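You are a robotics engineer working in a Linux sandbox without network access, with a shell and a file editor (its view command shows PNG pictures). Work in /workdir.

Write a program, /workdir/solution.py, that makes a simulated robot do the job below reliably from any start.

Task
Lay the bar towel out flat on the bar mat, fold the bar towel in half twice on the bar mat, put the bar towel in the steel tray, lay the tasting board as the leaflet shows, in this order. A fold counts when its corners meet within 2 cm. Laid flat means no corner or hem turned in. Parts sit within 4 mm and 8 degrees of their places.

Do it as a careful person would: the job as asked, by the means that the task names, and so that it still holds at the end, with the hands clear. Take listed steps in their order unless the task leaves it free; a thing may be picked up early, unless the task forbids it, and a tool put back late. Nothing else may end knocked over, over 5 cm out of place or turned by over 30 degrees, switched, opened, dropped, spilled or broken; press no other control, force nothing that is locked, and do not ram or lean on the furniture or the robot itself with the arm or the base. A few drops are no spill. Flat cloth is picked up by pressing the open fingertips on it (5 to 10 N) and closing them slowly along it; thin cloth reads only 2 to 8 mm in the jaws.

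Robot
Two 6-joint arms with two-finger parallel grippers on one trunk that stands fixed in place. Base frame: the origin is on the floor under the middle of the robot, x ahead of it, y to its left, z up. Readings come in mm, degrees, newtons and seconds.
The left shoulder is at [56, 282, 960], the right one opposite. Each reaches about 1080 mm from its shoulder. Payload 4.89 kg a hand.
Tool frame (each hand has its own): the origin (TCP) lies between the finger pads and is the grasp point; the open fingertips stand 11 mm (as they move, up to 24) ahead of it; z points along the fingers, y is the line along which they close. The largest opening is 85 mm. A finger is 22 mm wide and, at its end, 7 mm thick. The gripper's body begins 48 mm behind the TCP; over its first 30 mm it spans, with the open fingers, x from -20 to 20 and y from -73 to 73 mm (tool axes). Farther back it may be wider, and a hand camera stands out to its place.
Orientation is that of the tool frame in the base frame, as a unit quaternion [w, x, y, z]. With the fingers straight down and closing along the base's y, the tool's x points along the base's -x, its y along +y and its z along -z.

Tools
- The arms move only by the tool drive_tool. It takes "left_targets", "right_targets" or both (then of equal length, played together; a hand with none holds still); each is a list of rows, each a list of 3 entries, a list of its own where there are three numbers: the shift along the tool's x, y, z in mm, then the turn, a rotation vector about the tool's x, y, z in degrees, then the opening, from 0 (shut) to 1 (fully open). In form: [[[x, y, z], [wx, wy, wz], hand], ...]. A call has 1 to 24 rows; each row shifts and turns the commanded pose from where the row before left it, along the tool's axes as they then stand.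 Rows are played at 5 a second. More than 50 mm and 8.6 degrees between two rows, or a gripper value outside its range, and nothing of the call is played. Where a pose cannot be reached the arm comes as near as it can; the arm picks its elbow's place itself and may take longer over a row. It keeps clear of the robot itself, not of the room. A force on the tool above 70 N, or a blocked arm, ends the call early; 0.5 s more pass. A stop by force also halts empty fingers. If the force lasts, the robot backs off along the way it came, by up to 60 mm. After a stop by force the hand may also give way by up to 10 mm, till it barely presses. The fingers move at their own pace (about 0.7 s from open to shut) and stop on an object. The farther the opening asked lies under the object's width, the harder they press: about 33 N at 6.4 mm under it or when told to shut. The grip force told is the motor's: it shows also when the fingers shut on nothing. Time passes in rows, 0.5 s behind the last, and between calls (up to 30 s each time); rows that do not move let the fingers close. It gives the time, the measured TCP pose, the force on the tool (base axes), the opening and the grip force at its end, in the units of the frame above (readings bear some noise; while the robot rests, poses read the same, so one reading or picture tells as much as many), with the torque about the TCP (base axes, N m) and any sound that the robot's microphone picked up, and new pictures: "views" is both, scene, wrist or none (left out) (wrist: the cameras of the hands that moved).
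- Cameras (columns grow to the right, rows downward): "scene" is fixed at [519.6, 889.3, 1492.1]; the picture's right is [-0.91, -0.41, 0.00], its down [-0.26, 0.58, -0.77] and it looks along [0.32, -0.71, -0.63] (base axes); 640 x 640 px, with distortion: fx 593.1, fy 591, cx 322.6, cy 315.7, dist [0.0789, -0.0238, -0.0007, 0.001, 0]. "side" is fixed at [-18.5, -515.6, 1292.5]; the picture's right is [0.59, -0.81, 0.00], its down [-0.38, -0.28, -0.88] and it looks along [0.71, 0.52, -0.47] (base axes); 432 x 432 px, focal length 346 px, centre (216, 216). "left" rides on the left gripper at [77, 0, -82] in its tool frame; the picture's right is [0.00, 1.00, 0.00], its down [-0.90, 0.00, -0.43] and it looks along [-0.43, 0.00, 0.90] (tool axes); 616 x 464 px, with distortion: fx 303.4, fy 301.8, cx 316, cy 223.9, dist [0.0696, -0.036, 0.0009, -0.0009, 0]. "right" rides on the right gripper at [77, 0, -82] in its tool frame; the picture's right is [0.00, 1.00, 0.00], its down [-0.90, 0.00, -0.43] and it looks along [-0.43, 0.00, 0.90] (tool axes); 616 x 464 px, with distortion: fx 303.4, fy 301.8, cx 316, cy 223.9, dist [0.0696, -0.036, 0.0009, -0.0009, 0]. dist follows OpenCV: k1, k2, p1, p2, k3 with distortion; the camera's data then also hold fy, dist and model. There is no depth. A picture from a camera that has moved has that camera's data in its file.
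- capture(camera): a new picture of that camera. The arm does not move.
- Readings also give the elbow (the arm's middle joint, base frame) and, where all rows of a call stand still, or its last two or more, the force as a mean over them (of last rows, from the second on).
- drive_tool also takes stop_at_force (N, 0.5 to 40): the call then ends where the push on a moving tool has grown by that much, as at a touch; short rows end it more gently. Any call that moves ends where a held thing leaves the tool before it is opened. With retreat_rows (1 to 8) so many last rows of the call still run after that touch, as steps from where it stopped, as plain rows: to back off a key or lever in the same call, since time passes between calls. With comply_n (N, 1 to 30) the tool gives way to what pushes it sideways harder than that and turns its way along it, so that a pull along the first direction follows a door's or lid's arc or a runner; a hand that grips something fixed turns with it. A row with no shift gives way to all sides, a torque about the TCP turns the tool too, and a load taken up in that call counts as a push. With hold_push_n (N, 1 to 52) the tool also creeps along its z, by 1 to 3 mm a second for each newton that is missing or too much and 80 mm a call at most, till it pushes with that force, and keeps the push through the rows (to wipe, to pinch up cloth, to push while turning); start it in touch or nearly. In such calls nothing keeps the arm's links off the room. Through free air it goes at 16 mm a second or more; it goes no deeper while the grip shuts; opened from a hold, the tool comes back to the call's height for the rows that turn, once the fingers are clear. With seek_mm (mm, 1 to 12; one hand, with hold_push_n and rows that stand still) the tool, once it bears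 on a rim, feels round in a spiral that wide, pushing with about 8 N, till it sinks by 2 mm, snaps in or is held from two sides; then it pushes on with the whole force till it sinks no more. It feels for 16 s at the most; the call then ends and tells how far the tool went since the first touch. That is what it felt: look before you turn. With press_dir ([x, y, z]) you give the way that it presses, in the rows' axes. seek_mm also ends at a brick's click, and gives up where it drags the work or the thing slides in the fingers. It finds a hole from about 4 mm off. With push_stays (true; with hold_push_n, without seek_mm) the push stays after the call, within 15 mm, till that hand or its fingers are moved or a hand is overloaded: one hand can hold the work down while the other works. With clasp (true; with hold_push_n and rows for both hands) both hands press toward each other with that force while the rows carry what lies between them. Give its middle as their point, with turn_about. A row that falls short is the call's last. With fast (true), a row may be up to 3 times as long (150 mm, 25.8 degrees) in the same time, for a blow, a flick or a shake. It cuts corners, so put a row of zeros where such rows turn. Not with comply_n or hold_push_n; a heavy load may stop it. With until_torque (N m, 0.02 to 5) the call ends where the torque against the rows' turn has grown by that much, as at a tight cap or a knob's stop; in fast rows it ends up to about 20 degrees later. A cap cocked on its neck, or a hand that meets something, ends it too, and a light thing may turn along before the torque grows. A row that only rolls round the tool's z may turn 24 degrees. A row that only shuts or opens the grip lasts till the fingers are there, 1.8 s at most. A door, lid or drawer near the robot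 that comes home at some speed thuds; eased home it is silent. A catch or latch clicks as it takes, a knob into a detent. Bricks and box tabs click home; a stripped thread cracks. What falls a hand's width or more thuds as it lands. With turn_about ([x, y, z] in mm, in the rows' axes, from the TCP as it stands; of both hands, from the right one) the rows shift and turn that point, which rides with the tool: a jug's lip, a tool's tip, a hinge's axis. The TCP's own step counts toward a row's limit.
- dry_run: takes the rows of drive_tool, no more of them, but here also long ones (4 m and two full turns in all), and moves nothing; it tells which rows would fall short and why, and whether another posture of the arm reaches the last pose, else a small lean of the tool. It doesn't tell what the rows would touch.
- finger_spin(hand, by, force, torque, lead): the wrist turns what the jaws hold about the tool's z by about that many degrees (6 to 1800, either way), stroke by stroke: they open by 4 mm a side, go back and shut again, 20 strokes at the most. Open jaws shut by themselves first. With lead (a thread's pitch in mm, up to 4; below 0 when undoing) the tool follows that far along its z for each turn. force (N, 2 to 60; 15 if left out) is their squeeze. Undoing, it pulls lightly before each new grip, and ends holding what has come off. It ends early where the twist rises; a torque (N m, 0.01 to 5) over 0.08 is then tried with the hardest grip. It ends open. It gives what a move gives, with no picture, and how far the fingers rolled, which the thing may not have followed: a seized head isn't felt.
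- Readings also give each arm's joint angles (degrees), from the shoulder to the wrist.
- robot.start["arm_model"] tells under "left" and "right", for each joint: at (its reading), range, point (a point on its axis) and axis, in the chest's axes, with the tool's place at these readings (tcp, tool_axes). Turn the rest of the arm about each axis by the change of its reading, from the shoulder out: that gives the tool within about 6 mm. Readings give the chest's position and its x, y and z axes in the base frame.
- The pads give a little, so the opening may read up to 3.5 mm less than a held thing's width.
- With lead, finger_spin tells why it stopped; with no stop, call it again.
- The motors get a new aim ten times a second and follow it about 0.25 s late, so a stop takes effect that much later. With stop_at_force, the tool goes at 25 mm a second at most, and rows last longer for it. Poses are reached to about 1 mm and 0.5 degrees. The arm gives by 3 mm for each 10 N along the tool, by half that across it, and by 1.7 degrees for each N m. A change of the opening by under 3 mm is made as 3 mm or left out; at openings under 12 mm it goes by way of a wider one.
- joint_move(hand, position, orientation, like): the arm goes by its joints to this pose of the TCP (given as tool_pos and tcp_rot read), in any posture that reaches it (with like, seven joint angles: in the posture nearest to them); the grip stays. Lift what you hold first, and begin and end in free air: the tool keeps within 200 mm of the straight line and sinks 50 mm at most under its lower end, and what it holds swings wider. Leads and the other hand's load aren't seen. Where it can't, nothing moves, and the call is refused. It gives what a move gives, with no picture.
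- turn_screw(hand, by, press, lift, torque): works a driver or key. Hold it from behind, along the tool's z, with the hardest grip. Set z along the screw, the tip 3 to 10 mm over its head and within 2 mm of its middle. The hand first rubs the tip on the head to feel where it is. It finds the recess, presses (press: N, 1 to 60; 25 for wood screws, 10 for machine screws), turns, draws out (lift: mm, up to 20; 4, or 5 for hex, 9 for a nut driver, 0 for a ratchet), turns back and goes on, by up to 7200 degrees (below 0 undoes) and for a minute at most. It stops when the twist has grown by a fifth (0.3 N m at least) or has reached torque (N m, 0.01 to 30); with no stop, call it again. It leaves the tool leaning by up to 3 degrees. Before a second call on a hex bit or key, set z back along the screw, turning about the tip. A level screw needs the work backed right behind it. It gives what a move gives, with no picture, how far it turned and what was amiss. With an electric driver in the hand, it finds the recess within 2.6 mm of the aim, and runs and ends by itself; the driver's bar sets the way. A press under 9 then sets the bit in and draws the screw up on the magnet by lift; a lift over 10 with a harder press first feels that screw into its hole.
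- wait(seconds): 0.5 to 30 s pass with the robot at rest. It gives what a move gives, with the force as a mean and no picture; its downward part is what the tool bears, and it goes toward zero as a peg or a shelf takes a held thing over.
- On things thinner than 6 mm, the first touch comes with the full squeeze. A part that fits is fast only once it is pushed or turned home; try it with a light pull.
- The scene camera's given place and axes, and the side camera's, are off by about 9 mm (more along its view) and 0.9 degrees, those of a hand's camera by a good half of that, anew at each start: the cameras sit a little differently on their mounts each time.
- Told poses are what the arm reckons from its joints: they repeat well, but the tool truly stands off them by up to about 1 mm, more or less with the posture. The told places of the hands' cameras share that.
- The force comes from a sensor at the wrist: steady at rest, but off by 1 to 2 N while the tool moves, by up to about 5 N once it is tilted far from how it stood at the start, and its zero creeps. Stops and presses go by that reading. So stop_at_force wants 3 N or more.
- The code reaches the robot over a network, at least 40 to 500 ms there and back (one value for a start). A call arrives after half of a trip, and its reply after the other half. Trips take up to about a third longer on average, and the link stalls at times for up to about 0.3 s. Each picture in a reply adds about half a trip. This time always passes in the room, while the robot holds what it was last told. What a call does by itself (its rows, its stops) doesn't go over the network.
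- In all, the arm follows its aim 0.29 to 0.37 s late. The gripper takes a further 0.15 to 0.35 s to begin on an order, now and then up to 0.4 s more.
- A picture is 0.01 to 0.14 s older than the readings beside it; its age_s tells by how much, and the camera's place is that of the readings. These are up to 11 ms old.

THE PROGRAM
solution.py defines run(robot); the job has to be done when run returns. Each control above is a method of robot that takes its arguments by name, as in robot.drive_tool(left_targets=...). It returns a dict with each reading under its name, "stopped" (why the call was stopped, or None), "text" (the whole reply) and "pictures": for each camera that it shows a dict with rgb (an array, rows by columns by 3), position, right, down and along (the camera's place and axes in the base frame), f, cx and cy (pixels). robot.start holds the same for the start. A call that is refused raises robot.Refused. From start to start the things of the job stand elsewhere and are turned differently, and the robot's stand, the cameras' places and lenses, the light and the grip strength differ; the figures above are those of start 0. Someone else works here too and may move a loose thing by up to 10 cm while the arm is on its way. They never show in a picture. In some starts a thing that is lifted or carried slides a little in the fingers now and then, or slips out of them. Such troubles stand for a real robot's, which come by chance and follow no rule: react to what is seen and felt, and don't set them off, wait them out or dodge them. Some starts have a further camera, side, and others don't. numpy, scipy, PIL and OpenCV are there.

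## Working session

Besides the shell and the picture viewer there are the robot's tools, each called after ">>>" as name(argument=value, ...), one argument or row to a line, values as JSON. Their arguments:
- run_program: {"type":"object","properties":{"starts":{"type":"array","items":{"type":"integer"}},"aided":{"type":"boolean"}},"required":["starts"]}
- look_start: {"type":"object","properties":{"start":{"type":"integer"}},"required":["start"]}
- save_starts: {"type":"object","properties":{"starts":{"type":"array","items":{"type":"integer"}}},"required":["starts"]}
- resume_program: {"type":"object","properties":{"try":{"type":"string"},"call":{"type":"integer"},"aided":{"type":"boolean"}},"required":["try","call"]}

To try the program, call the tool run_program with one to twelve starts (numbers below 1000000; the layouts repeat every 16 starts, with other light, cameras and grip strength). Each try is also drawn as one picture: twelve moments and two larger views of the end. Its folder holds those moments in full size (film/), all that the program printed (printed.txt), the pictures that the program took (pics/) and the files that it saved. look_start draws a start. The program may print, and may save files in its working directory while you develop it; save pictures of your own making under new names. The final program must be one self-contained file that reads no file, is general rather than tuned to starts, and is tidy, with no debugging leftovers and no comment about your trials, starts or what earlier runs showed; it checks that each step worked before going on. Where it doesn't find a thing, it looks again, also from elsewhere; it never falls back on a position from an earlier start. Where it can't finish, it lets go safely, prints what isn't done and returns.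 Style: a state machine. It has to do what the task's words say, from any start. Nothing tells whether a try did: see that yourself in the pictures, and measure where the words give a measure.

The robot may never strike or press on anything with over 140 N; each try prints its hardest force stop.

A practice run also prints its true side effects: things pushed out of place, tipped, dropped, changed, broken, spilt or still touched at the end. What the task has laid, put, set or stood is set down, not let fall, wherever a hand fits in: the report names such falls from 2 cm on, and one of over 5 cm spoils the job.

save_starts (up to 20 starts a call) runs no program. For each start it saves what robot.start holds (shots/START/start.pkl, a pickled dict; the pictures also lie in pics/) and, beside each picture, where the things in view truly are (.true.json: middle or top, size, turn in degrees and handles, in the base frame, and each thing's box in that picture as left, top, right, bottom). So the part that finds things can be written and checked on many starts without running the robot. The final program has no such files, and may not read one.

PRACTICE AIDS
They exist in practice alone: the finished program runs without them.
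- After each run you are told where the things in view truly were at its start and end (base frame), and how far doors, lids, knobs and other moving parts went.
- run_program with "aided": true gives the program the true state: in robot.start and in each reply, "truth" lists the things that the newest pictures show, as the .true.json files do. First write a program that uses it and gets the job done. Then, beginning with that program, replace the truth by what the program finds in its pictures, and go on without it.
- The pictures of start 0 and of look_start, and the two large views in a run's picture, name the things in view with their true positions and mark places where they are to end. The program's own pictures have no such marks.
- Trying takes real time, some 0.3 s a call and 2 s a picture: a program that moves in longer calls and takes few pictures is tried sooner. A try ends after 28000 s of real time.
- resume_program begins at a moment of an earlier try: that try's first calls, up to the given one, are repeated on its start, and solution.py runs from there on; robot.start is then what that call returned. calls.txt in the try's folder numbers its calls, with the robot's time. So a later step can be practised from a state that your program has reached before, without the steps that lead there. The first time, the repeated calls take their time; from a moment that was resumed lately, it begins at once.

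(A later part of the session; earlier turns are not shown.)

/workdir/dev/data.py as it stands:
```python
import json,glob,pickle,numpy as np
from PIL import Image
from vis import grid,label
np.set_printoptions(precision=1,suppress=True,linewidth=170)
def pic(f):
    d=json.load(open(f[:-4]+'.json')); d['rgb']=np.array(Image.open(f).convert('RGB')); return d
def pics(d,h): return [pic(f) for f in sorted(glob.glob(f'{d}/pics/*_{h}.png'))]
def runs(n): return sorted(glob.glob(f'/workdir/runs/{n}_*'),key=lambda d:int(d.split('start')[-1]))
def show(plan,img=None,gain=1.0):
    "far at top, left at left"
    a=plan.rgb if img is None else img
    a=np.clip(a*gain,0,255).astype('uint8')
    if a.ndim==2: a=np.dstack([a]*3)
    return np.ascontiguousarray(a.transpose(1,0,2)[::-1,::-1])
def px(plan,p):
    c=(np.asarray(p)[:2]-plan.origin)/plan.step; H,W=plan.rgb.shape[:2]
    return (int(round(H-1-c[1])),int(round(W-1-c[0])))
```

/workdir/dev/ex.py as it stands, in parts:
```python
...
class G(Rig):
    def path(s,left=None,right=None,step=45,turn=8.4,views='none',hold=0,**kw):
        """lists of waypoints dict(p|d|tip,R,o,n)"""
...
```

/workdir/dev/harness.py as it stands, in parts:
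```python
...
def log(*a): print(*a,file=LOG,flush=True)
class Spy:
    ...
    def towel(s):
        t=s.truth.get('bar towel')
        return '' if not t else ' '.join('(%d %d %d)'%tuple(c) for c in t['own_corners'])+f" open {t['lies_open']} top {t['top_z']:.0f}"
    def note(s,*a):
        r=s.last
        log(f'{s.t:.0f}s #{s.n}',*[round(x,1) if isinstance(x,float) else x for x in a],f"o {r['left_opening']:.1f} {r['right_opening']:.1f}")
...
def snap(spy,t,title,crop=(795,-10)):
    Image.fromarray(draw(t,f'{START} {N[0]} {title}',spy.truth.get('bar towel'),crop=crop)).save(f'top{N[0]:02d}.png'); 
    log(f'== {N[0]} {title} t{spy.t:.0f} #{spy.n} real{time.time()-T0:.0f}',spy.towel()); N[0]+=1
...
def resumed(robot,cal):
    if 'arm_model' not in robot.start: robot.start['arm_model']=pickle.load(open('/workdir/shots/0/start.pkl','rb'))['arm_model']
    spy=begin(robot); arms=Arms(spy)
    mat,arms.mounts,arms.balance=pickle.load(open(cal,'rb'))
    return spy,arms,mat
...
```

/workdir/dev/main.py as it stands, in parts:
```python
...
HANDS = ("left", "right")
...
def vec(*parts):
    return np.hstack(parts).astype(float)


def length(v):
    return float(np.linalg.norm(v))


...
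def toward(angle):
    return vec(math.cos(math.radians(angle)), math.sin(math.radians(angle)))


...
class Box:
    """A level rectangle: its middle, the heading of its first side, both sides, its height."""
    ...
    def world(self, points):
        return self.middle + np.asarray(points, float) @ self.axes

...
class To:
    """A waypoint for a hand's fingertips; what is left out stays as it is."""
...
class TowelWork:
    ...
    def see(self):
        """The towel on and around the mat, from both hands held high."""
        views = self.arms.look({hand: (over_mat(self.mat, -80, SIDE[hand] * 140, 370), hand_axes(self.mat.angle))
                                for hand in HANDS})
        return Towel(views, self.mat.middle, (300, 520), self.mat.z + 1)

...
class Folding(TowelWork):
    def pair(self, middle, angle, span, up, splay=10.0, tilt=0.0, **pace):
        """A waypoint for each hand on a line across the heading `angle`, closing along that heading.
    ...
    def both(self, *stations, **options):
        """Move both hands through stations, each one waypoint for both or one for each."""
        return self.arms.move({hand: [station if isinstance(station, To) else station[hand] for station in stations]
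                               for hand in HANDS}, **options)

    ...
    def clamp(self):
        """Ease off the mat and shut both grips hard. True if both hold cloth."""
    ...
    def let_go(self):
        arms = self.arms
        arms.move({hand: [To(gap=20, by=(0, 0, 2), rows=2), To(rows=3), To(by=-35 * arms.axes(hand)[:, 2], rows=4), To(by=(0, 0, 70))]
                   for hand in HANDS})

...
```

```bash
cd /workdir; cat src/g_fold.py src/z_dev.py dev/harness.py dev/build.py solution.py
```

```text
class Folding(TowelWork):
    def pair(self, middle, angle, span, up, splay=10.0, tilt=0.0, **pace):
        """A waypoint for each hand on a line across the heading `angle`, closing along that heading.

        The hands lean apart by `splay` (one angle, or one each) and point toward the heading by `tilt`.
        """
        line = toward(angle + 90)
        return {hand: To(vec(middle + SIDE[hand] * line * span / 2, self.mat.z + up),
                         turn(vec(-line, 0), tilt) @ hand_axes(angle - SIDE[hand] * 90, lean), **pace)
                for hand, lean in zip(HANDS, np.broadcast_to(splay, 2))}

    def both(self, *stations, **options):
        """Move both hands through stations, each one waypoint for both or one for each."""
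        return self.arms.move({hand: [station if isinstance(station, To) else station[hand] for station in stations]
                               for hand in HANDS}, **options)

    def stroke(self, starts, shifts, force=3):
        """Press shut fingertips on the cloth and draw them along the mat."""
        arms, mat = self.arms, self.mat
        axes = {hand: arms.leaning(hand, vec(starts[hand] + np.maximum(shifts[hand], 0), mat.z + 70), mat.angle) for hand in starts}
        if any(way is None for way in axes.values()):
            return False
        arms.move({hand: [To(vec(starts[hand], mat.z + 70), axes[hand], 0), To(rows=2), To(vec(starts[hand], mat.z + 6), step=25)]
                   for hand in starts})
        arms.move({hand: [To(rows=4), To(by=vec(shifts[hand], 0), step=4), To()] for hand in starts}, hold_push_n=force)
        self.rise(starts)

    def clamp(self):
        """Ease off the mat and shut both grips hard. True if both hold cloth."""
        self.both(To(by=(0, 0, 1.5)), To(gap=0), To(rows=3))
        for _ in range(2):
            if min(self.arms.reply[hand + "_grip_force"] for hand in HANDS) > 15:
                break
            self.both(To(by=(0, 0, 2)), To(rows=4))
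        return all(self.arms.holds(hand) for hand in HANDS)

    def let_go(self):
        arms = self.arms
        arms.move({hand: [To(gap=20, by=(0, 0, 2), rows=2), To(rows=3), To(by=-35 * arms.axes(hand)[:, 2], rows=4), To(by=(0, 0, 70))]
                   for hand in HANDS})

    def scoop(self, edge, angle, span, side, depth, splay=5):
        """Sweep the outer fingertips along the mat into the edge that faces the heading (side 1) or away (-1)."""
        middle, tilt = edge - side * toward(angle) * depth, -side * PAR['stilt']
        self.both(self.pair(middle, angle, span, 60, splay, tilt, gap=2 * depth + 18), To(),
                  self.pair(middle, angle, span, 6, splay, tilt, step=25))
        self.both(To(rows=4), To(gap=16, rows=5), hold_push_n=4, look=True)
        return self.clamp()

    def fold_first(self, box, angle):
        """Lift the towel along its middle line, so that both halves hang, and lay it down doubled."""
        span, depth, gap, splay = box.size[1] - 28, box.size[0] / 2, PAR['fgap'], (0, 18)
        self.both(self.pair(box.middle, box.angle, span, 70, splay, gap=gap), To(),
                  self.pair(box.middle, box.angle, span, 6, splay, step=25))
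        self.both(To(rows=3), To(gap=14, rows=5), hold_push_n=6)
        if not self.clamp():
            return False
        hang = depth - gap / 2 + 5
        back, tilt = -toward(angle), PAR['tilt']
        start = vec(self.mat.middle[0] - 45, -30) - back * (depth / 2 + 20)
        ok = self.carry_abreast(
            self.pair(box.middle, box.angle, span, hang + 20, splay, step=20),
            self.pair((box.middle + start) / 2 - (20, 0), (box.angle + angle) / 2, span, hang + 20, splay, tilt / 2, step=30),
            self.pair(start + back * 30, angle, span, hang + 20, splay, tilt, step=30),
            self.pair(start + back * 30, angle, span, hang + 20, splay, tilt, rows=3),
            self.pair(start + back * 52, angle, span, hang - 5, splay, tilt, step=12),
            self.pair(start + back * (hang * 0.55 + 45), angle, span, hang * 0.5, splay, tilt, step=15),
            self.pair(start + back * (hang + 50), angle, span, 14, splay, tilt, step=15))
        note('laid', ok)
        self.let_go()
        return ok

    def fold_second(self, box):
        """Take both layers at the far end and lay them on the near end."""
        span, depth, half = box.size[1] - 30, PAR['depth'], box.size[0] / 2 - 2
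        ok = self.scoop(box.world((half, 0)), box.angle, span, 1, depth)
        note('scoop', ok)
        reach = half - depth
        arc = [self.pair(box.world((reach * math.cos(a), 0)), box.angle, span, 12 + 0.85 * reach * math.sin(a), 8,
                         PAR['tilt'] * a / math.pi, step=15) for a in np.radians(np.arange(22.5, 181, 22.5))]
        self.both(*arc[:4], look=True)
        ok = self.both(*arc[4:], To(), look=True)
        note('over', ok)
        self.let_go()
        return ok


def note(*a): pass
import sys,os,time,pickle,random,traceback
import numpy as np, cv2
import main
from main import *
from data import show,px,label
from PIL import Image
np.set_printoptions(precision=0,suppress=True,linewidth=200)
LOG=open('log.txt','a'); CALLS=open('spy.txt','a'); T0=time.time()
START=int(os.getcwd().split('start')[-1].split('_')[0])
def log(*a): print(*a,file=LOG,flush=True)
class Spy:
    "logs replies and keeps the newest truth"
    def __init__(s,robot): s._r=robot; s.start=robot.start; s.Refused=robot.Refused; s.truth={}; s.t=0; s.n=0; s.last=robot.start; s._take(robot.start)
    def _take(s,r):
        if isinstance(r.get('truth'),list):
            for t in r['truth']: s.truth[t['name']]=t
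        if 'left_tool_pos' in r: s.last=r
        s.t=r.get('time',s.t)
    def __getattr__(s,k):
        f=getattr(s._r,k)
        def call(**kw):
            r=f(**kw); s.n+=1; s._take(r)
            ex=[l for l in r['text'].split('\n') if l and not l.startswith(('time','left_','right_','chest','left joints','right joints')) and 'as was asked' not in l]
            if k!='capture': print(s.n,f"{s.t:.1f}",k,*[f"{h[0]} {np.array(r[h+'_tool_pos'])} o{r[h+'_opening']:.1f} g{r[h+'_grip_force']:.0f} f{np.array(r[h+'_ft_force'])}" for h in HANDS],r['stopped'] or '',file=CALLS,flush=True)
            if ex and k!='capture': log(f'   !! {s.n}',' | '.join(ex)[:260])
            return r
        return call
    def towel(s):
        t=s.truth.get('bar towel')
        return '' if not t else ' '.join('(%d %d %d)'%tuple(c) for c in t['own_corners'])+f" open {t['lies_open']} top {t['top_z']:.0f}"
    def note(s,*a):
        r=s.last
        log(f'{s.t:.0f}s #{s.n}',*[round(x,1) if isinstance(x,float) else x for x in a],f"o {r['left_opening']:.1f} {r['right_opening']:.1f}")
def draw(t,title='',truth=None,gain=1.3,crop=None):
    im=show(t.plan,gain=gain)
    if t.found:
        for c in t.corners:
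            cv2.circle(im,px(t.plan,c.point),3,(255,0,255),1); q=px(t.plan,c.tip); label(im,f'{c.clean:.2f}',(q[0]-15,q[1]-6),(255,255,255),0.5)
    if truth:
        for c in truth['own_corners']: cv2.circle(im,px(t.plan,c),2,(255,0,0),-1)
    if crop is not None:
        q=px(t.plan,crop); im=np.ascontiguousarray(im[max(q[1]-200,0):q[1]+200,max(q[0]-240,0):q[0]+240])
    return label(im,title,(3,15),s=0.55)
N=[0]
def snap(spy,t,title,crop=(795,-10)):
    Image.fromarray(draw(t,f'{START} {N[0]} {title}',spy.truth.get('bar towel'),crop=crop)).save(f'top{N[0]:02d}.png'); 
    log(f'== {N[0]} {title} t{spy.t:.0f} #{spy.n} real{time.time()-T0:.0f}',spy.towel()); N[0]+=1
def begin(robot):
    spy=Spy(robot); main.note=spy.note
    return spy
def resumed(robot,cal):
    if 'arm_model' not in robot.start: robot.start['arm_model']=pickle.load(open('/workdir/shots/0/start.pkl','rb'))['arm_model']
    spy=begin(robot); arms=Arms(spy)
    mat,arms.mounts,arms.balance=pickle.load(open(cal,'rb'))
    return spy,arms,mat
def facing(box,angle):
    "the same box, its first side the one nearest to this heading"
    k=round(wrap(angle-box.angle)/90)
    return Box(box.middle,wrap(box.angle+90*k),box.size[::-1] if k%2 else box.size,box.z)
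import glob
open('/workdir/dev/main.py','w').write(''.join(open(f).read() for f in sorted(glob.glob('/workdir/src/[a-z]_*.py'))).rstrip()+'\n')
import sys
sys.path.insert(0,'/workdir/dev')
from harness import *
def run(robot):
    spy,arms,mat=resumed(robot,'/workdir/runs/010_start65/cal.pkl'); mat.z=744
    w=Folding(arms,mat)
    t=w.see(); snap(spy,t,'start')
    box=facing(fit_box(t.outline)[0],0); log(box)
    if not w.fold_first(box,-85): return
    t=w.see(); snap(spy,t,'fold1')
    box=facing(fit_box(t.outline)[0],0); log(box)
    w.fold_second(box)
    t=w.see(); snap(spy,t,'fold2')
```

```bash
cd /workdir; cat runs/020_start65/log.txt | cut -c1-220; tail -22 runs/020_start65/spy.txt; ls runs/020_start65 runs/020_start65/pics | head -70; cat dev/mont.py dev/pick.py dev/fake.py
```

```text
== 0 start t163 #1 real8 (937 -171 745) (966 77 747) (631 109 745) (619 -149 745) open 0.98 top 761
Box(middle=array([791., -32.]), angle=np.float64(-4.1729862896565635), size=array([334., 256.]), z=0.0)
184s #6 laid True o 2.3 3.6
== 1 fold1 t192 #8 real94 (635 -99 750) (884 -78 749) (885 -76 745) (631 -68 745) open 0.51 top 757
Box(middle=array([754.,  -8.]), angle=np.float64(5.4987243438417295), size=array([259., 167.]), z=0.0)
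210s #13 scoop True o 4.4 2.3
217s #15 over True o 4.4 2.3
== 2 fold2 t224 #17 real242 (649 -83 745) (676 -91 749) (722 -64 753) (633 -65 750) open 0.24 top 768
1 162.8 drive_tool l [ 721.  129. 1138.] o85.3 g0 f[-1. -0. -0.] r [ 720. -152. 1138.] o85.3 g0 f[ 0.  0. -0.] 
2 167.2 drive_tool l [799.  82. 774.] o46.0 g0 f[-1. -1.  1.] r [ 782. -154.  773.] o45.6 g0 f[ 0. -0. -0.] 
3 171.8 drive_tool l [800.  82. 769.] o13.2 g2 f[-1.  0.  7.] r [ 782. -152.  772.] o12.8 g4 f[-3. -0.  6.] 
4 174.1 drive_tool l [799.  82. 769.] o2.3 g28 f[ 0. -1.  4.] r [ 781. -152.  772.] o9.7 g28 f[-2.  2.  4.] 
5 179.6 drive_tool l [874. -82. 932.] o2.3 g29 f[-3. -0. -1.] r [ 641. -103.  931.] o3.1 g10 f[2. 1. 1.] 
6 183.8 drive_tool l [860.  88. 778.] o2.3 g29 f[-3. -1. -1.] r [626.  66. 776.] o3.6 g11 f[ 2. -0.  2.] 
7 186.7 drive_tool l [858. 106. 879.] o20.4 g0 f[-1. -0. -1.] r [614.  82. 877.] o19.5 g0 f[1. 1. 1.] 
8 191.8 drive_tool l [ 720.  131. 1139.] o85.3 g0 f[-1.  0. -0.] r [ 722. -151. 1137.] o85.3 g0 f[0. 0. 0.] 
9 196.2 drive_tool l [856.  71. 774.] o62.4 g0 f[-1.  0. -0.] r [868. -70. 774.] o61.1 g0 f[0. 0. 0.] 
10 200.4 drive_tool l [855.  70. 770.] o16.8 g2 f[ 0. -0.  5.] r [868. -69. 770.] o16.8 g2 f[2. 1. 3.] 
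11 207.0 drive_tool l [854.  70. 770.] o4.8 g5 f[-2.  0.  3.] r [868. -69. 771.] o2.3 g20 f[1. 1. 2.] 
12 208.7 drive_tool l [855.  70. 771.] o4.8 g5 f[-1. -0.  0.] r [868. -69. 772.] o2.3 g20 f[-0.  0.  0.] 
13 210.5 drive_tool l [855.  70. 773.] o4.4 g4 f[-0. -0. -1.] r [867. -69. 774.] o2.3 g19 f[-0.  0. -0.] 
14 213.6 drive_tool l [741.  62. 869.] o4.4 g3 f[-1. -1. -0.] r [754. -81. 868.] o2.3 g20 f[0. 0. 0.] 
15 217.0 drive_tool l [630.  52. 776.] o4.4 g3 f[-2.  0.  0.] r [645. -91. 776.] o2.3 g20 f[0. 0. 0.] 
16 220.1 drive_tool l [613.  55. 878.] o20.4 g0 f[-2.  0. -1.] r [628. -98. 878.] o19.5 g0 f[ 0.  1. -0.] 
17 223.6 drive_tool l [ 720.  130. 1138.] o85.3 g0 f[-1. -0. -0.] r [ 720. -151. 1138.] o85.3 g0 f[0. 0. 0.] 
runs/020_start65:
calls.txt
film
film.png
log.txt
pics
printed.txt
solution.py
spy.txt
top00.png
top01.png
top02.png

runs/020_start65/pics:
086_left.json
086_left.png
086_right.json
086_right.png
087_left.json
087_left.png
087_right.json
087_right.png
096_left.json
096_left.png
096_right.json
096_right.png
099_left.json
099_left.png
099_right.json
099_right.png
104_left.json
104_left.png
104_right.json
104_right.png
105_left.json
105_left.png
105_right.json
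105_right.png
108_left.json
108_left.png
108_right.json
108_right.png
import sys,os
from PIL import Image,ImageDraw
def mont(files,out,cols=3,scale=1.0,crop=None):
    ims=[]
    for f in files:
        im=Image.open(f).convert('RGB')
        if crop: im=im.crop(crop)
        if scale!=1: im=im.resize((int(im.width*scale),int(im.height*scale)),Image.LANCZOS)
        ImageDraw.Draw(im).text((3,3),'/'.join(f.split('/')[-3::2]),fill=(255,255,0)); ims.append(im)
    w=max(i.width for i in ims); h=max(i.height for i in ims); rows=-(-len(ims)//cols)
    M=Image.new('RGB',(w*min(cols,len(ims)),h*rows))
    for k,i in enumerate(ims): M.paste(i,((k%cols)*w,(k//cols)*h))
    M.save(out)
if __name__=='__main__':
    a=sys.argv[1:]; o={}
    while a[0].startswith('-'):
        k=a.pop(0); v=a.pop(0)
        if k=='-c': o['cols']=int(v)
        if k=='-s': o['scale']=float(v)
        if k=='-r': o['crop']=tuple(map(int,v.split(',')))
        if k=='-o': o['out']=v
    o.setdefault('out','/workdir/view/m.png'); mont(a,**o)
import sys,glob
sys.path.insert(0,'/workdir/dev')
from mont import mont
# usage: pick.py run starts(comma|all) cam:index[,cam:index] [scale] [cols] [crop]
run,starts,specs=sys.argv[1:4]
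ds=sorted(glob.glob(f'/workdir/runs/{run}_*'),key=lambda d:int(d.split('start')[-1].split('_')[0])) if starts=='all' else [glob.glob(f'/workdir/runs/{run}_*start{s}')[0] for s in starts.split(',')]
fs=[]
for d in ds:
    for sp in specs.split(','):
        c,i=sp.split(':'); L=sorted(glob.glob(f'{d}/pics/*_{c}.png'))
        try: fs.append(L[int(i)])
        except IndexError: fs.append(L[0])
a=sys.argv[4:]
mont(fs,'/workdir/view/m.png',scale=float(a[0]) if a else 0.6,cols=int(a[1]) if len(a)>1 else len(specs.split(',')),crop=tuple(map(int,a[2].split(','))) if len(a)>2 else None)
import pickle
from main import *
class R: start=pickle.load(open('/workdir/shots/0/start.pkl','rb'))
arms=Arms(R)
```

```bash
cd /workdir; cat >> dev/harness.py <<'E'

def variant():
    "pops the first line of the queue"
    L=open('/workdir/dev/queue.txt').read().strip().split('\n')
    open('/workdir/dev/queue.txt','w').write('\n'.join(L[1:] or L[:1])+'\n')
    log('VARIANT',L[0]); return eval('dict('+L[0]+')')
def spread(spy):
    c=np.array(spy.truth['bar towel']['own_corners'])[:,:2]
    return round(max(length(a-b) for a in c for b in c))
E
cat > solution.py <<'E'
import sys
sys.path.insert(0,'/workdir/dev')
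from harness import *
def run(robot):
    spy,arms,mat=resumed(robot,'/workdir/runs/010_start65/cal.pkl'); mat.z=744
    w=Folding(arms,mat); V=variant()
    box=Box(vec(754,-8),5.5,vec(259,167)); a=box.angle; half=box.size[0]/2-2
    u=toward(a); edge=box.world((half,0)); span=box.size[1]-V.get('inset',20)*2
    D=V['D']; sp=V.get('splay',(8,0)); t0,t1=V.get('t',(2.5,5)); gap=D+10
    mid=lambda g: edge-u*(D-g/2)
    w.both(w.pair(mid(gap),a,span,60,sp,-t0,gap=gap),To(),w.pair(mid(gap),a,span,6,sp,-t0,step=25))
    st=w.pair(mid(14),a,span,6,sp,-t1)
    w.both(To(rows=4),{h:To(by=vec(mid(14)-mid(gap),0),axes=st[h].axes,gap=14,rows=6) for h in HANDS},hold_push_n=V.get('F',4),look=True)
    spy.note('scooped',spy.towel())
    ok=w.clamp(); spy.note('clamp',ok)
    reach=half-D; phi=V.get('phi',55)
    arc=[w.pair(box.world((reach*math.cos(x),0)),a,span-2,12+0.85*reach*math.sin(x),6,phi*x/math.pi,step=15) for x in np.radians(np.arange(22.5,181,22.5))]
    w.both(*arc[:3],look=True); spy.note('up',spy.towel())
    w.both(*arc[3:],To(),look=True); spy.note('over',spy.towel())
    w.let_go()
    t=w.see(); snap(spy,t,'fold2'); log('SPREAD',spread(spy))
E
cat > dev/queue.txt <<'E'
D=40
D=40,t=(0,3),F=8
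E
python3 dev/build.py
```

```text
(no output)
```

>>> resume_program(
  try="020_start65",
  call=69,
  aided=true,
)

```text
start 65: the program ran to its end; ended at 220 s after 8 calls; force stops 0; side effects: none; picture: runs/021_start65/film.png
truly, at the start (base frame, mm): bar towel middle [945.0, -341.0, 761.0], its own corners [[885.0, -362.0, 741.0], [950.0, -431.0, 759.0], [985.0, -422.0, 744.0], [872.0, -274.0, 741.0]], 20% lying open; bar mat top [800.0, -10.0, 744.0], turned -90.0 degrees; towel tray top [725.0, -375.0, 744.0], turned -90.0 degrees; yellow taster glass middle [930.0, 329.0, 776.0], turned -81.0 degrees; yellow name block middle [849.0, 390.0, 756.0], turned -112.0 degrees; red taster glass middle [944.0, 486.0, 776.0], turned -79.0 degrees; red name block middle [800.0, 247.0, 756.0], turned -99.0 degrees; black taster glass middle [954.0, 247.0, 776.0], turned -100.0 degrees; black name block middle [843.0, 460.0, 756.0], turned -49.0 degrees; blue taster glass middle [951.0, 413.0, 776.0], turned -109.0 degrees; blue name block middle [820.0, 312.0, 756.0], turned -109.0 degrees; steel tray middle [725.0, -375.0, 751.0], turned -90.0 degrees
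truly, at the end (base frame, mm): bar towel middle [688.0, -9.0, 752.0], its own corners [[637.0, -99.0, 745.0], [657.0, -90.0, 768.0], [655.0, -88.0, 772.0], [629.0, -68.0, 745.0]], 25% lying open; bar mat top [800.0, -10.0, 744.0], turned -90.0 degrees; towel tray top [725.0, -375.0, 744.0], turned -90.0 degrees; yellow taster glass middle [930.0, 329.0, 776.0], turned -81.0 degrees; yellow name block middle [849.0, 390.0, 756.0], turned -112.0 degrees; red taster glass middle [944.0, 486.0, 776.0], turned -79.0 degrees; red name block middle [800.0, 247.0, 756.0], turned -99.0 degrees; black taster glass middle [954.0, 247.0, 776.0], turned -100.0 degrees; black name block middle [843.0, 460.0, 756.0], turned -49.0 degrees; blue taster glass middle [951.0, 413.0, 776.0], turned -109.0 degrees; blue name block middle [820.0, 312.0, 756.0], turned -109.0 degrees
```

```bash
cd /workdir; cat > dev/last.sh <<'E'
#!/bin/bash
# usage: last.sh N  -> logs of the last N runs
for d in $(ls -d /workdir/runs/* | tail -${1:-1}); do echo "# $(basename $d)"; cut -c1-200 $d/log.txt; done
E
chmod +x dev/last.sh; dev/last.sh; cat runs/021_start65/spy.txt; python3 dev/pick.py 021 65 left:-4,right:-4,left:-3,right:-3,left:-2,right:-2,left:-1,right:-1 0.55 4
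```

```text
# 021_start65
VARIANT D=40
199s #2 scooped (638 -100 748) (863 -75 747) (864 -76 746) (631 -68 745) open 0.47 top 763 o 13.2 12.8
207s #4 clamp True o 4.4 3.6
210s #5 up (638 -100 749) (793 -80 830) (794 -78 829) (631 -68 745) open 0.33 top 840 o 4.0 3.6
214s #6 over (639 -99 746) (669 -92 761) (670 -90 760) (630 -68 745) open 0.25 top 770 o 4.0 3.1
== 0 fold2 t220 #8 real282 (637 -99 745) (657 -90 768) (655 -88 772) (629 -68 745) open 0.25 top 775
SPREAD 36
1 195.8 drive_tool l [862.  68. 774.] o50.4 g0 f[-1.  0. -0.] r [874. -61. 773.] o50.0 g0 f[0. 0. 1.] 
2 198.6 drive_tool l [846.  65. 770.] o13.2 g1 f[ 3. -1.  3.] r [858. -63. 770.] o12.8 g0 f[3. 0. 5.] 
3 205.2 drive_tool l [845.  65. 770.] o6.1 g11 f[-0. -1.  3.] r [856. -62. 770.] o3.6 g29 f[0. 1. 4.] 
4 206.9 drive_tool l [845.  65. 772.] o4.4 g29 f[-0. -2.  0.] r [857. -63. 771.] o3.6 g29 f[-0.  3.  1.] 
5 209.5 drive_tool l [773.  60. 846.] o4.0 g29 f[-0. -1.  0.] r [785. -70. 846.] o3.6 g28 f[1. 2. 0.] 
6 213.5 drive_tool l [642.  45. 770.] o4.0 g28 f[-3. -1.  2.] r [653. -83. 771.] o3.1 g29 f[-1.  1.  4.] 
7 216.5 drive_tool l [613.  47. 861.] o19.9 g0 f[-2. -0. -1.] r [626. -89. 862.] o20.4 g0 f[0. 1. 1.] 
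8 220.3 drive_tool l [ 721.  130. 1138.] o85.3 g0 f[-1.  0.  0.] r [ 722. -152. 1138.] o84.8 g0 f[-0.  1. -0.] 
```

View /workdir/view/m.png

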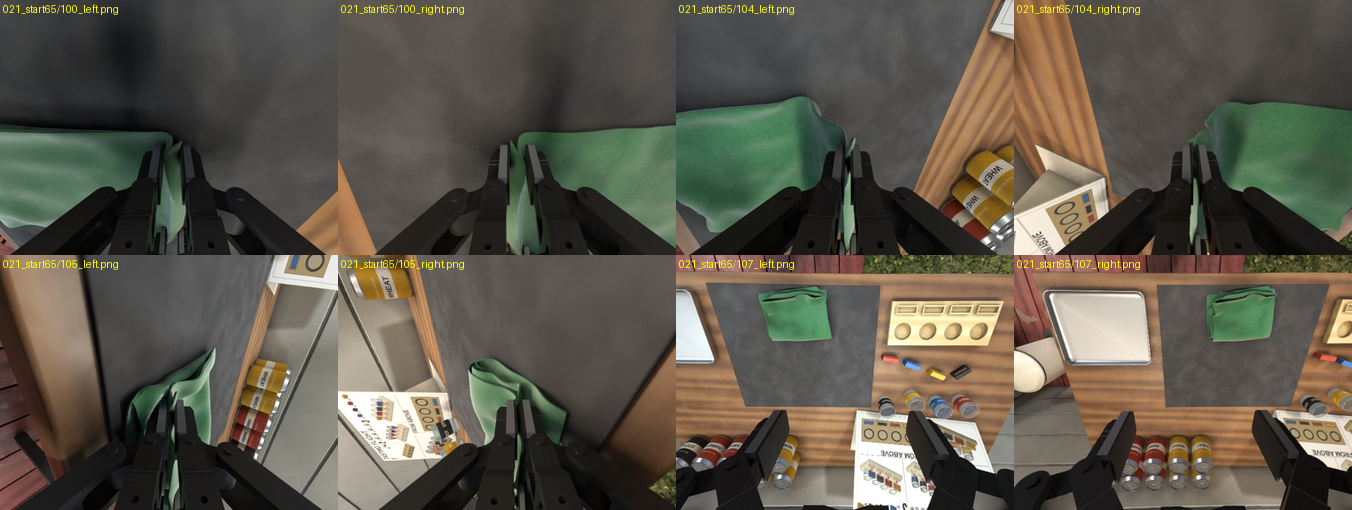

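```bash
cd /workdir; python3 - <<'E'
from PIL import Image
a=Image.open('runs/021_start65/pics/107_left.png').crop((180,30,420,210)).resize((720,540),Image.LANCZOS)
b=Image.open('runs/021_start65/pics/107_right.png').crop((200,30,440,210)).resize((720,540),Image.LANCZOS)
m=Image.new('RGB',(1440,540)); m.paste(a,(0,0)); m.paste(b,(720,0)); m.save('view/m.png')
E
```

```text
(no output)
```

View /workdir/view/m.png

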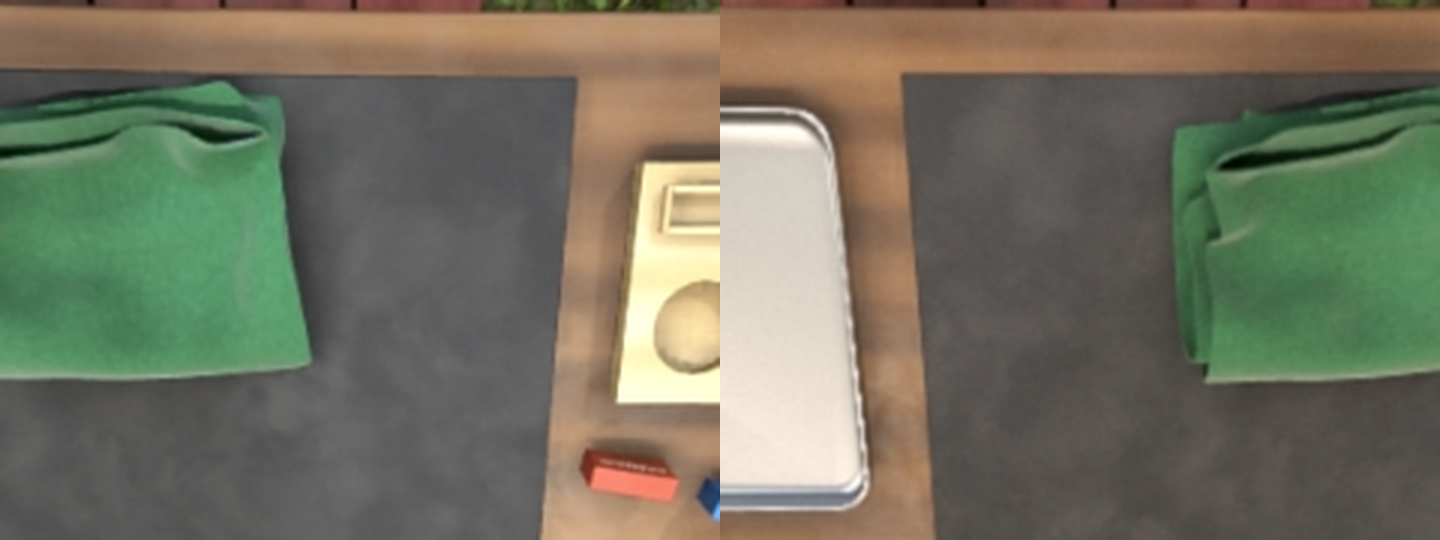

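```bash
cd /workdir; cat dev/t_pair.py; cat runs/010_start65/solution.py; for d in runs/010_*; do echo -n "$(basename $d): "; grep -E "^==|MISS|LOST" $d/log.txt | sed -E 's/.*open ([0-9.]+).*/\1/; s/.*(MISS|LOST).*/\1/' | tr '\n' ' '; echo; done; cat dev/data.py
```

```text
from fake import *
def cl(mid,ang,span,lean,up,fwd=0):
    d=toward(90+ang); P={}
    for h in HANDS:
        tip=vec(vec(mid)+SIDE[h]*d*span/2,744+up); P[h]=(tip,turn((0,-1,0),fwd)@hand_axes(heading(-SIDE[h]*d),lean))
    return arms.clearance(P)
for span in (100,140,222,302):
    print('span',span)
    for ang in (0,30,45,60,75,90):
        print('  ang',ang,' '.join(f'l{lean}:'+'/'.join('%4d'%max(cl((780,-10),ang,span,lean,up),-99) for up in (0,170)) for lean in (0,10,20,30,40)))
print('tray')
for span in (100,140):
  for ang in (-90,-60,-45,-30,0,30):
    for x in (670,780):
        print(span,'  ang',ang,x,' '.join(f'l{lean}:'+'/'.join('%4d'%max(cl((x,-375),ang,span,lean,up),-99) for up in (0,170)) for lean in (0,10,20,30,40)))
import sys
sys.path.insert(0,'/workdir/dev')
from harness import *
def run(robot):
    spy=begin(robot); arms=Arms(spy); rnd=random.Random(START)
    mat=survey(arms); np.set_printoptions(precision=1); log('mat',mat.middle,round(mat.angle,2),mat.size,round(mat.z,1),arms.mounts); np.set_printoptions(precision=0)
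    pickle.dump((mat,arms.mounts,arms.balance),open('cal.pkl','wb'))
    w=TowelWork(arms,mat)
    while time.time()-T0<1500:
        t=w.see()
        snap(spy,t,f'flat={t.found and towel_lies_flat(t)}')
        if not t.found: break
        PAR.update(gap=rnd.choice([36,44]),tail=rnd.choice([3,8,14]),inset=rnd.choice([5,9,13]),sweep=rnd.choice([0,10]),press=rnd.choice([0,3,3]),extra=rnd.choice([0,6]))
        if mat.outside(t.middle)>-40:
            PAR.update(tail=10,inset=12); w.fetch(t)
        else:
            log('PAR',PAR); w.spread(t)
010_start60: 0.2 0.21 0.28 0.49 0.7 0.62 LOST 0.36 0.47 LOST 0.38 MISS 0.39 0.48 LOST 0.26 LOST 0.22 LOST 0.24 0.27 0.54 MISS 0.54 0.43 MISS 0.42 
010_start61: 0.2 0.32 0.6 0.88 0.9 MISS 0.89 0.94 0.8 0.84 0.6 0.84 0.88 0.92 0.93 MISS 0.93 0.86 0.58 0.85 0.76 
010_start62: 0.2 0.27 0.58 0.87 LOST 0.4 0.55 0.8 LOST 0.29 0.51 0.47 0.52 0.52 0.52 0.51 0.51 0.49 0.5 
010_start63: 0.2 0.25 LOST 0.33 0.31 0.74 0.91 MISS 0.93 0.61 0.65 0.5 0.51 0.48 0.58 0.58 0.8 0.84 LOST 0.63 0.47 
010_start64: 0.2 0.27 0.49 0.82 0.71 0.77 MISS 0.78 0.55 0.48 MISS 0.48 MISS 0.48 LOST 0.25 LOST 0.25 0.29 0.24 LOST 0.3 0.28 
010_start65: 0.2 0.21 0.3 0.52 0.95 0.93 0.96 0.97 0.91 LOST 0.53 0.58 MISS 0.56 0.53 0.56 MISS 0.54 LOST 0.28 0.78 0.94 0.91 MISS 0.91 MISS 0.91 MISS 0.91 MISS 0.91 MISS 0.91 MISS 0.91 MISS 0.91 MISS 0.91 MISS 0.91 MISS 0.91 MISS 0.91 MISS 0.91 MISS 0.91 MISS 0.91 MISS 0.91 MISS 
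010_start66: 0.2 0.3 0.42 0.45 MISS 0.45 0.8 LOST 0.46 0.51 LOST 0.28 MISS 0.28 MISS 0.28 MISS 0.28 MISS 0.28 MISS 0.28 MISS 0.28 MISS 0.28 MISS 0.28 MISS 0.28 MISS 0.28 MISS 0.28 MISS 0.28 MISS 0.28 LOST 0.28 MISS 0.28 LOST 0.29 0.47 0.48 0.64 0.53 LOST 0.4 LOST 
010_start67: 0.2 0.33 0.54 0.68 0.85 0.76 0.83 0.85 MISS 0.85 MISS 0.85 MISS 0.85 MISS 0.85 MISS 0.85 MISS 0.85 MISS 0.85 MISS 0.85 MISS 0.85 MISS 0.85 MISS 0.85 MISS 0.85 MISS 0.85 MISS 0.85 MISS 0.85 MISS 0.85 MISS 0.85 MISS 0.85 MISS 0.85 MISS 0.85 MISS 0.85 MISS 0.85 MISS 0.85 MISS 0.85 MISS 0.85 MISS 0.85 MISS 0.85 MISS 0.85 MISS 0.85 MISS 0.85 MISS 0.85 MISS 0.85 MISS 0.85 MISS 0.85 MISS 0.85 MISS 0.85 MISS 0.85 MISS 0.85 MISS 0.85 MISS 0.85 MISS 0.85 MISS 0.85 MISS 0.85 MISS 0.85 MISS 0.85 MISS 0.85 MISS 0.85 MISS 0.85 MISS 0.85 MISS 0.85 MISS 0.85 MISS 0.85 MISS 0.85 MISS 0.85 MISS 0.85 MISS 0.85 MISS 0.85 MISS 0.85 MISS 0.85 MISS 0.85 MISS 0.85 MISS 0.85 MISS 0.85 MISS 0.85 MISS 0.85 MISS 0.85 MISS 0.85 MISS 0.85 MISS 0.85 MISS 0.85 MISS 0.85 MISS 0.85 MISS 0.85 MISS 0.85 MISS 0.85 MISS 0.85 MISS 0.85 MISS 0.85 MISS 0.85 MISS 0.85 MISS 0.85 MISS 0.85 MISS 0.85 MISS 0.85 MISS 0.85 MISS 0.85 MISS 0.85 MISS 0.85 MISS 0.85 MISS 0.85 MISS 0.85 MISS 0.85 MISS 0.85 MISS 0.85 MISS 0.85 MISS 0.85 MISS 0.85 MISS 0.85 MISS 0.85 MISS 0.85 MISS 0.85 MISS 0.85 MISS 
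010_start68: 0.2 0.37 0.44 MISS 0.44 0.71 0.65 0.55 0.52 0.51 0.63 0.49 0.5 0.51 0.84 0.54 0.53 MISS 0.55 0.53 
010_start69: 0.2 0.35 MISS 0.35 MISS 0.35 MISS 0.35 MISS 0.35 MISS 0.35 MISS 0.35 MISS 0.35 MISS 0.35 MISS 0.35 MISS 0.35 MISS 0.35 MISS 0.35 MISS 0.35 MISS 0.35 MISS 0.35 MISS 0.35 MISS 0.35 LOST 0.28 LOST 0.3 0.41 0.68 LOST 0.24 0.32 0.37 0.26 0.29 0.53 
010_start70: 0.2 0.28 0.34 0.52 0.35 0.33 0.33 0.29 0.36 0.38 0.38 0.41 MISS 0.42 0.43 0.48 0.48 
010_start71: 0.2 0.45 0.62 0.81 LOST 0.31 LOST 0.36 0.39 0.4 0.68 LOST 0.57 0.41 0.49 0.62 LOST 0.48 0.84 0.86 0.55 
import json,glob,pickle,numpy as np
from PIL import Image
from vis import grid,label
np.set_printoptions(precision=1,suppress=True,linewidth=170)
def pic(f):
    d=json.load(open(f[:-4]+'.json')); d['rgb']=np.array(Image.open(f).convert('RGB')); return d
def pics(d,h): return [pic(f) for f in sorted(glob.glob(f'{d}/pics/*_{h}.png'))]
def runs(n): return sorted(glob.glob(f'/workdir/runs/{n}_*'),key=lambda d:int(d.split('start')[-1]))
def show(plan,img=None,gain=1.0):
    "far at top, left at left"
    a=plan.rgb if img is None else img
    a=np.clip(a*gain,0,255).astype('uint8')
    if a.ndim==2: a=np.dstack([a]*3)
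    return np.ascontiguousarray(a.transpose(1,0,2)[::-1,::-1])
def px(plan,p):
    c=(np.asarray(p)[:2]-plan.origin)/plan.step; H,W=plan.rgb.shape[:2]
    return (int(round(H-1-c[1])),int(round(W-1-c[0])))
```

```bash
cd /workdir; python3 - <<'E'
import glob,re
for d in sorted(glob.glob('runs/010_*')):
    S=open(d+'/spy.txt').read().split('\n')
    for l in open(d+'/log.txt'):
        if 'LOST' in l:
            n=int(re.search(r'#(\d+)',l).group(1))
            rows=[s for s in S if s and n-4<=int(s.split()[0])<=n]
            out=[]
            for s in rows:
                m=re.findall(r'\[\s*(-?\d+)\.\s+(-?\d+)\.\s+(\d+)\.\] o([\d.]+) g(-?\d+)',s)
                out.append(f"z{m[0][2]} {m[0][3]}/{m[0][4]} {m[1][3]}/{m[1][4]}")
            print(d[-2:],' | '.join(out),rows[-1].split(']')[-1][:40])
E
grep -h '!!' runs/010_*/log.txt | sed -E 's/[-0-9.]+/N/g' | cut -c1-150 | sort | uniq -c | sort -rn | head -12
```

```text
    211    !! N stops so far: N, the hardest at N N
    119    !! N left hand out of reach, approached as far as the arm can: row N (row N: the arm would meet the other arm; short by N mm and N degrees)
     75    !! N hardest press of base, trunk or arm so far: N N | stops so far: N, the hardest at N N
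     44    !! N hardest press of base, trunk or arm so far: N N | stops so far: N
     19    !! N right hand out of reach, approached as far as the arm can: row N (row N: the arm would meet the other arm; short by N mm and N degrees)
     12    !! N left hand out of reach, approached as far as the arm can: row N (row N: the arm would meet the other arm; short by N mm and N degrees) | right
      5    !! N stopped in row N (left hand): the held thing left the tool; the commanded pose is now the measured one
      4    !! N stopped in row N (right hand): the held thing left the tool; the commanded pose is now the measured one
      4    !! N left hand out of reach, approached as far as the arm can: row N (row N: the arm would meet the other arm; short by N mm and N degrees) | harde
      2    !! N the left wrist leant on something, up to N N | hardest press of base, trunk or arm so far: N N | stops so far: N, the hardest at N N
      2    !! N stops so far: N, the hardest at N N | stopped in row N (right hand): the held thing left the tool; the commanded pose is now the measured one
      2    !! N right hand out of reach, approached as far as the arm can: row N (row N: the arm would meet the other arm; short by N mm and N degrees) | hardTraceback (most recent call last):
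  File "<stdin>", line 3, in <module>
FileNotFoundError: [Errno 2] No such file or directory: 'runs/010_start60/spy.txt'
```

```bash
cd /workdir; python3 dev/mont.py -c 6 -s 0.55 runs/010_start62/top{01,02,03,05,06,08}.png runs/010_start62/top{09,10,11,12}.png runs/010_start68/top{02,04,05,06,07,08,09,10}.png runs/010_start70/top{01,02,03,04,05,06}.png
```

```text
(no output)
```

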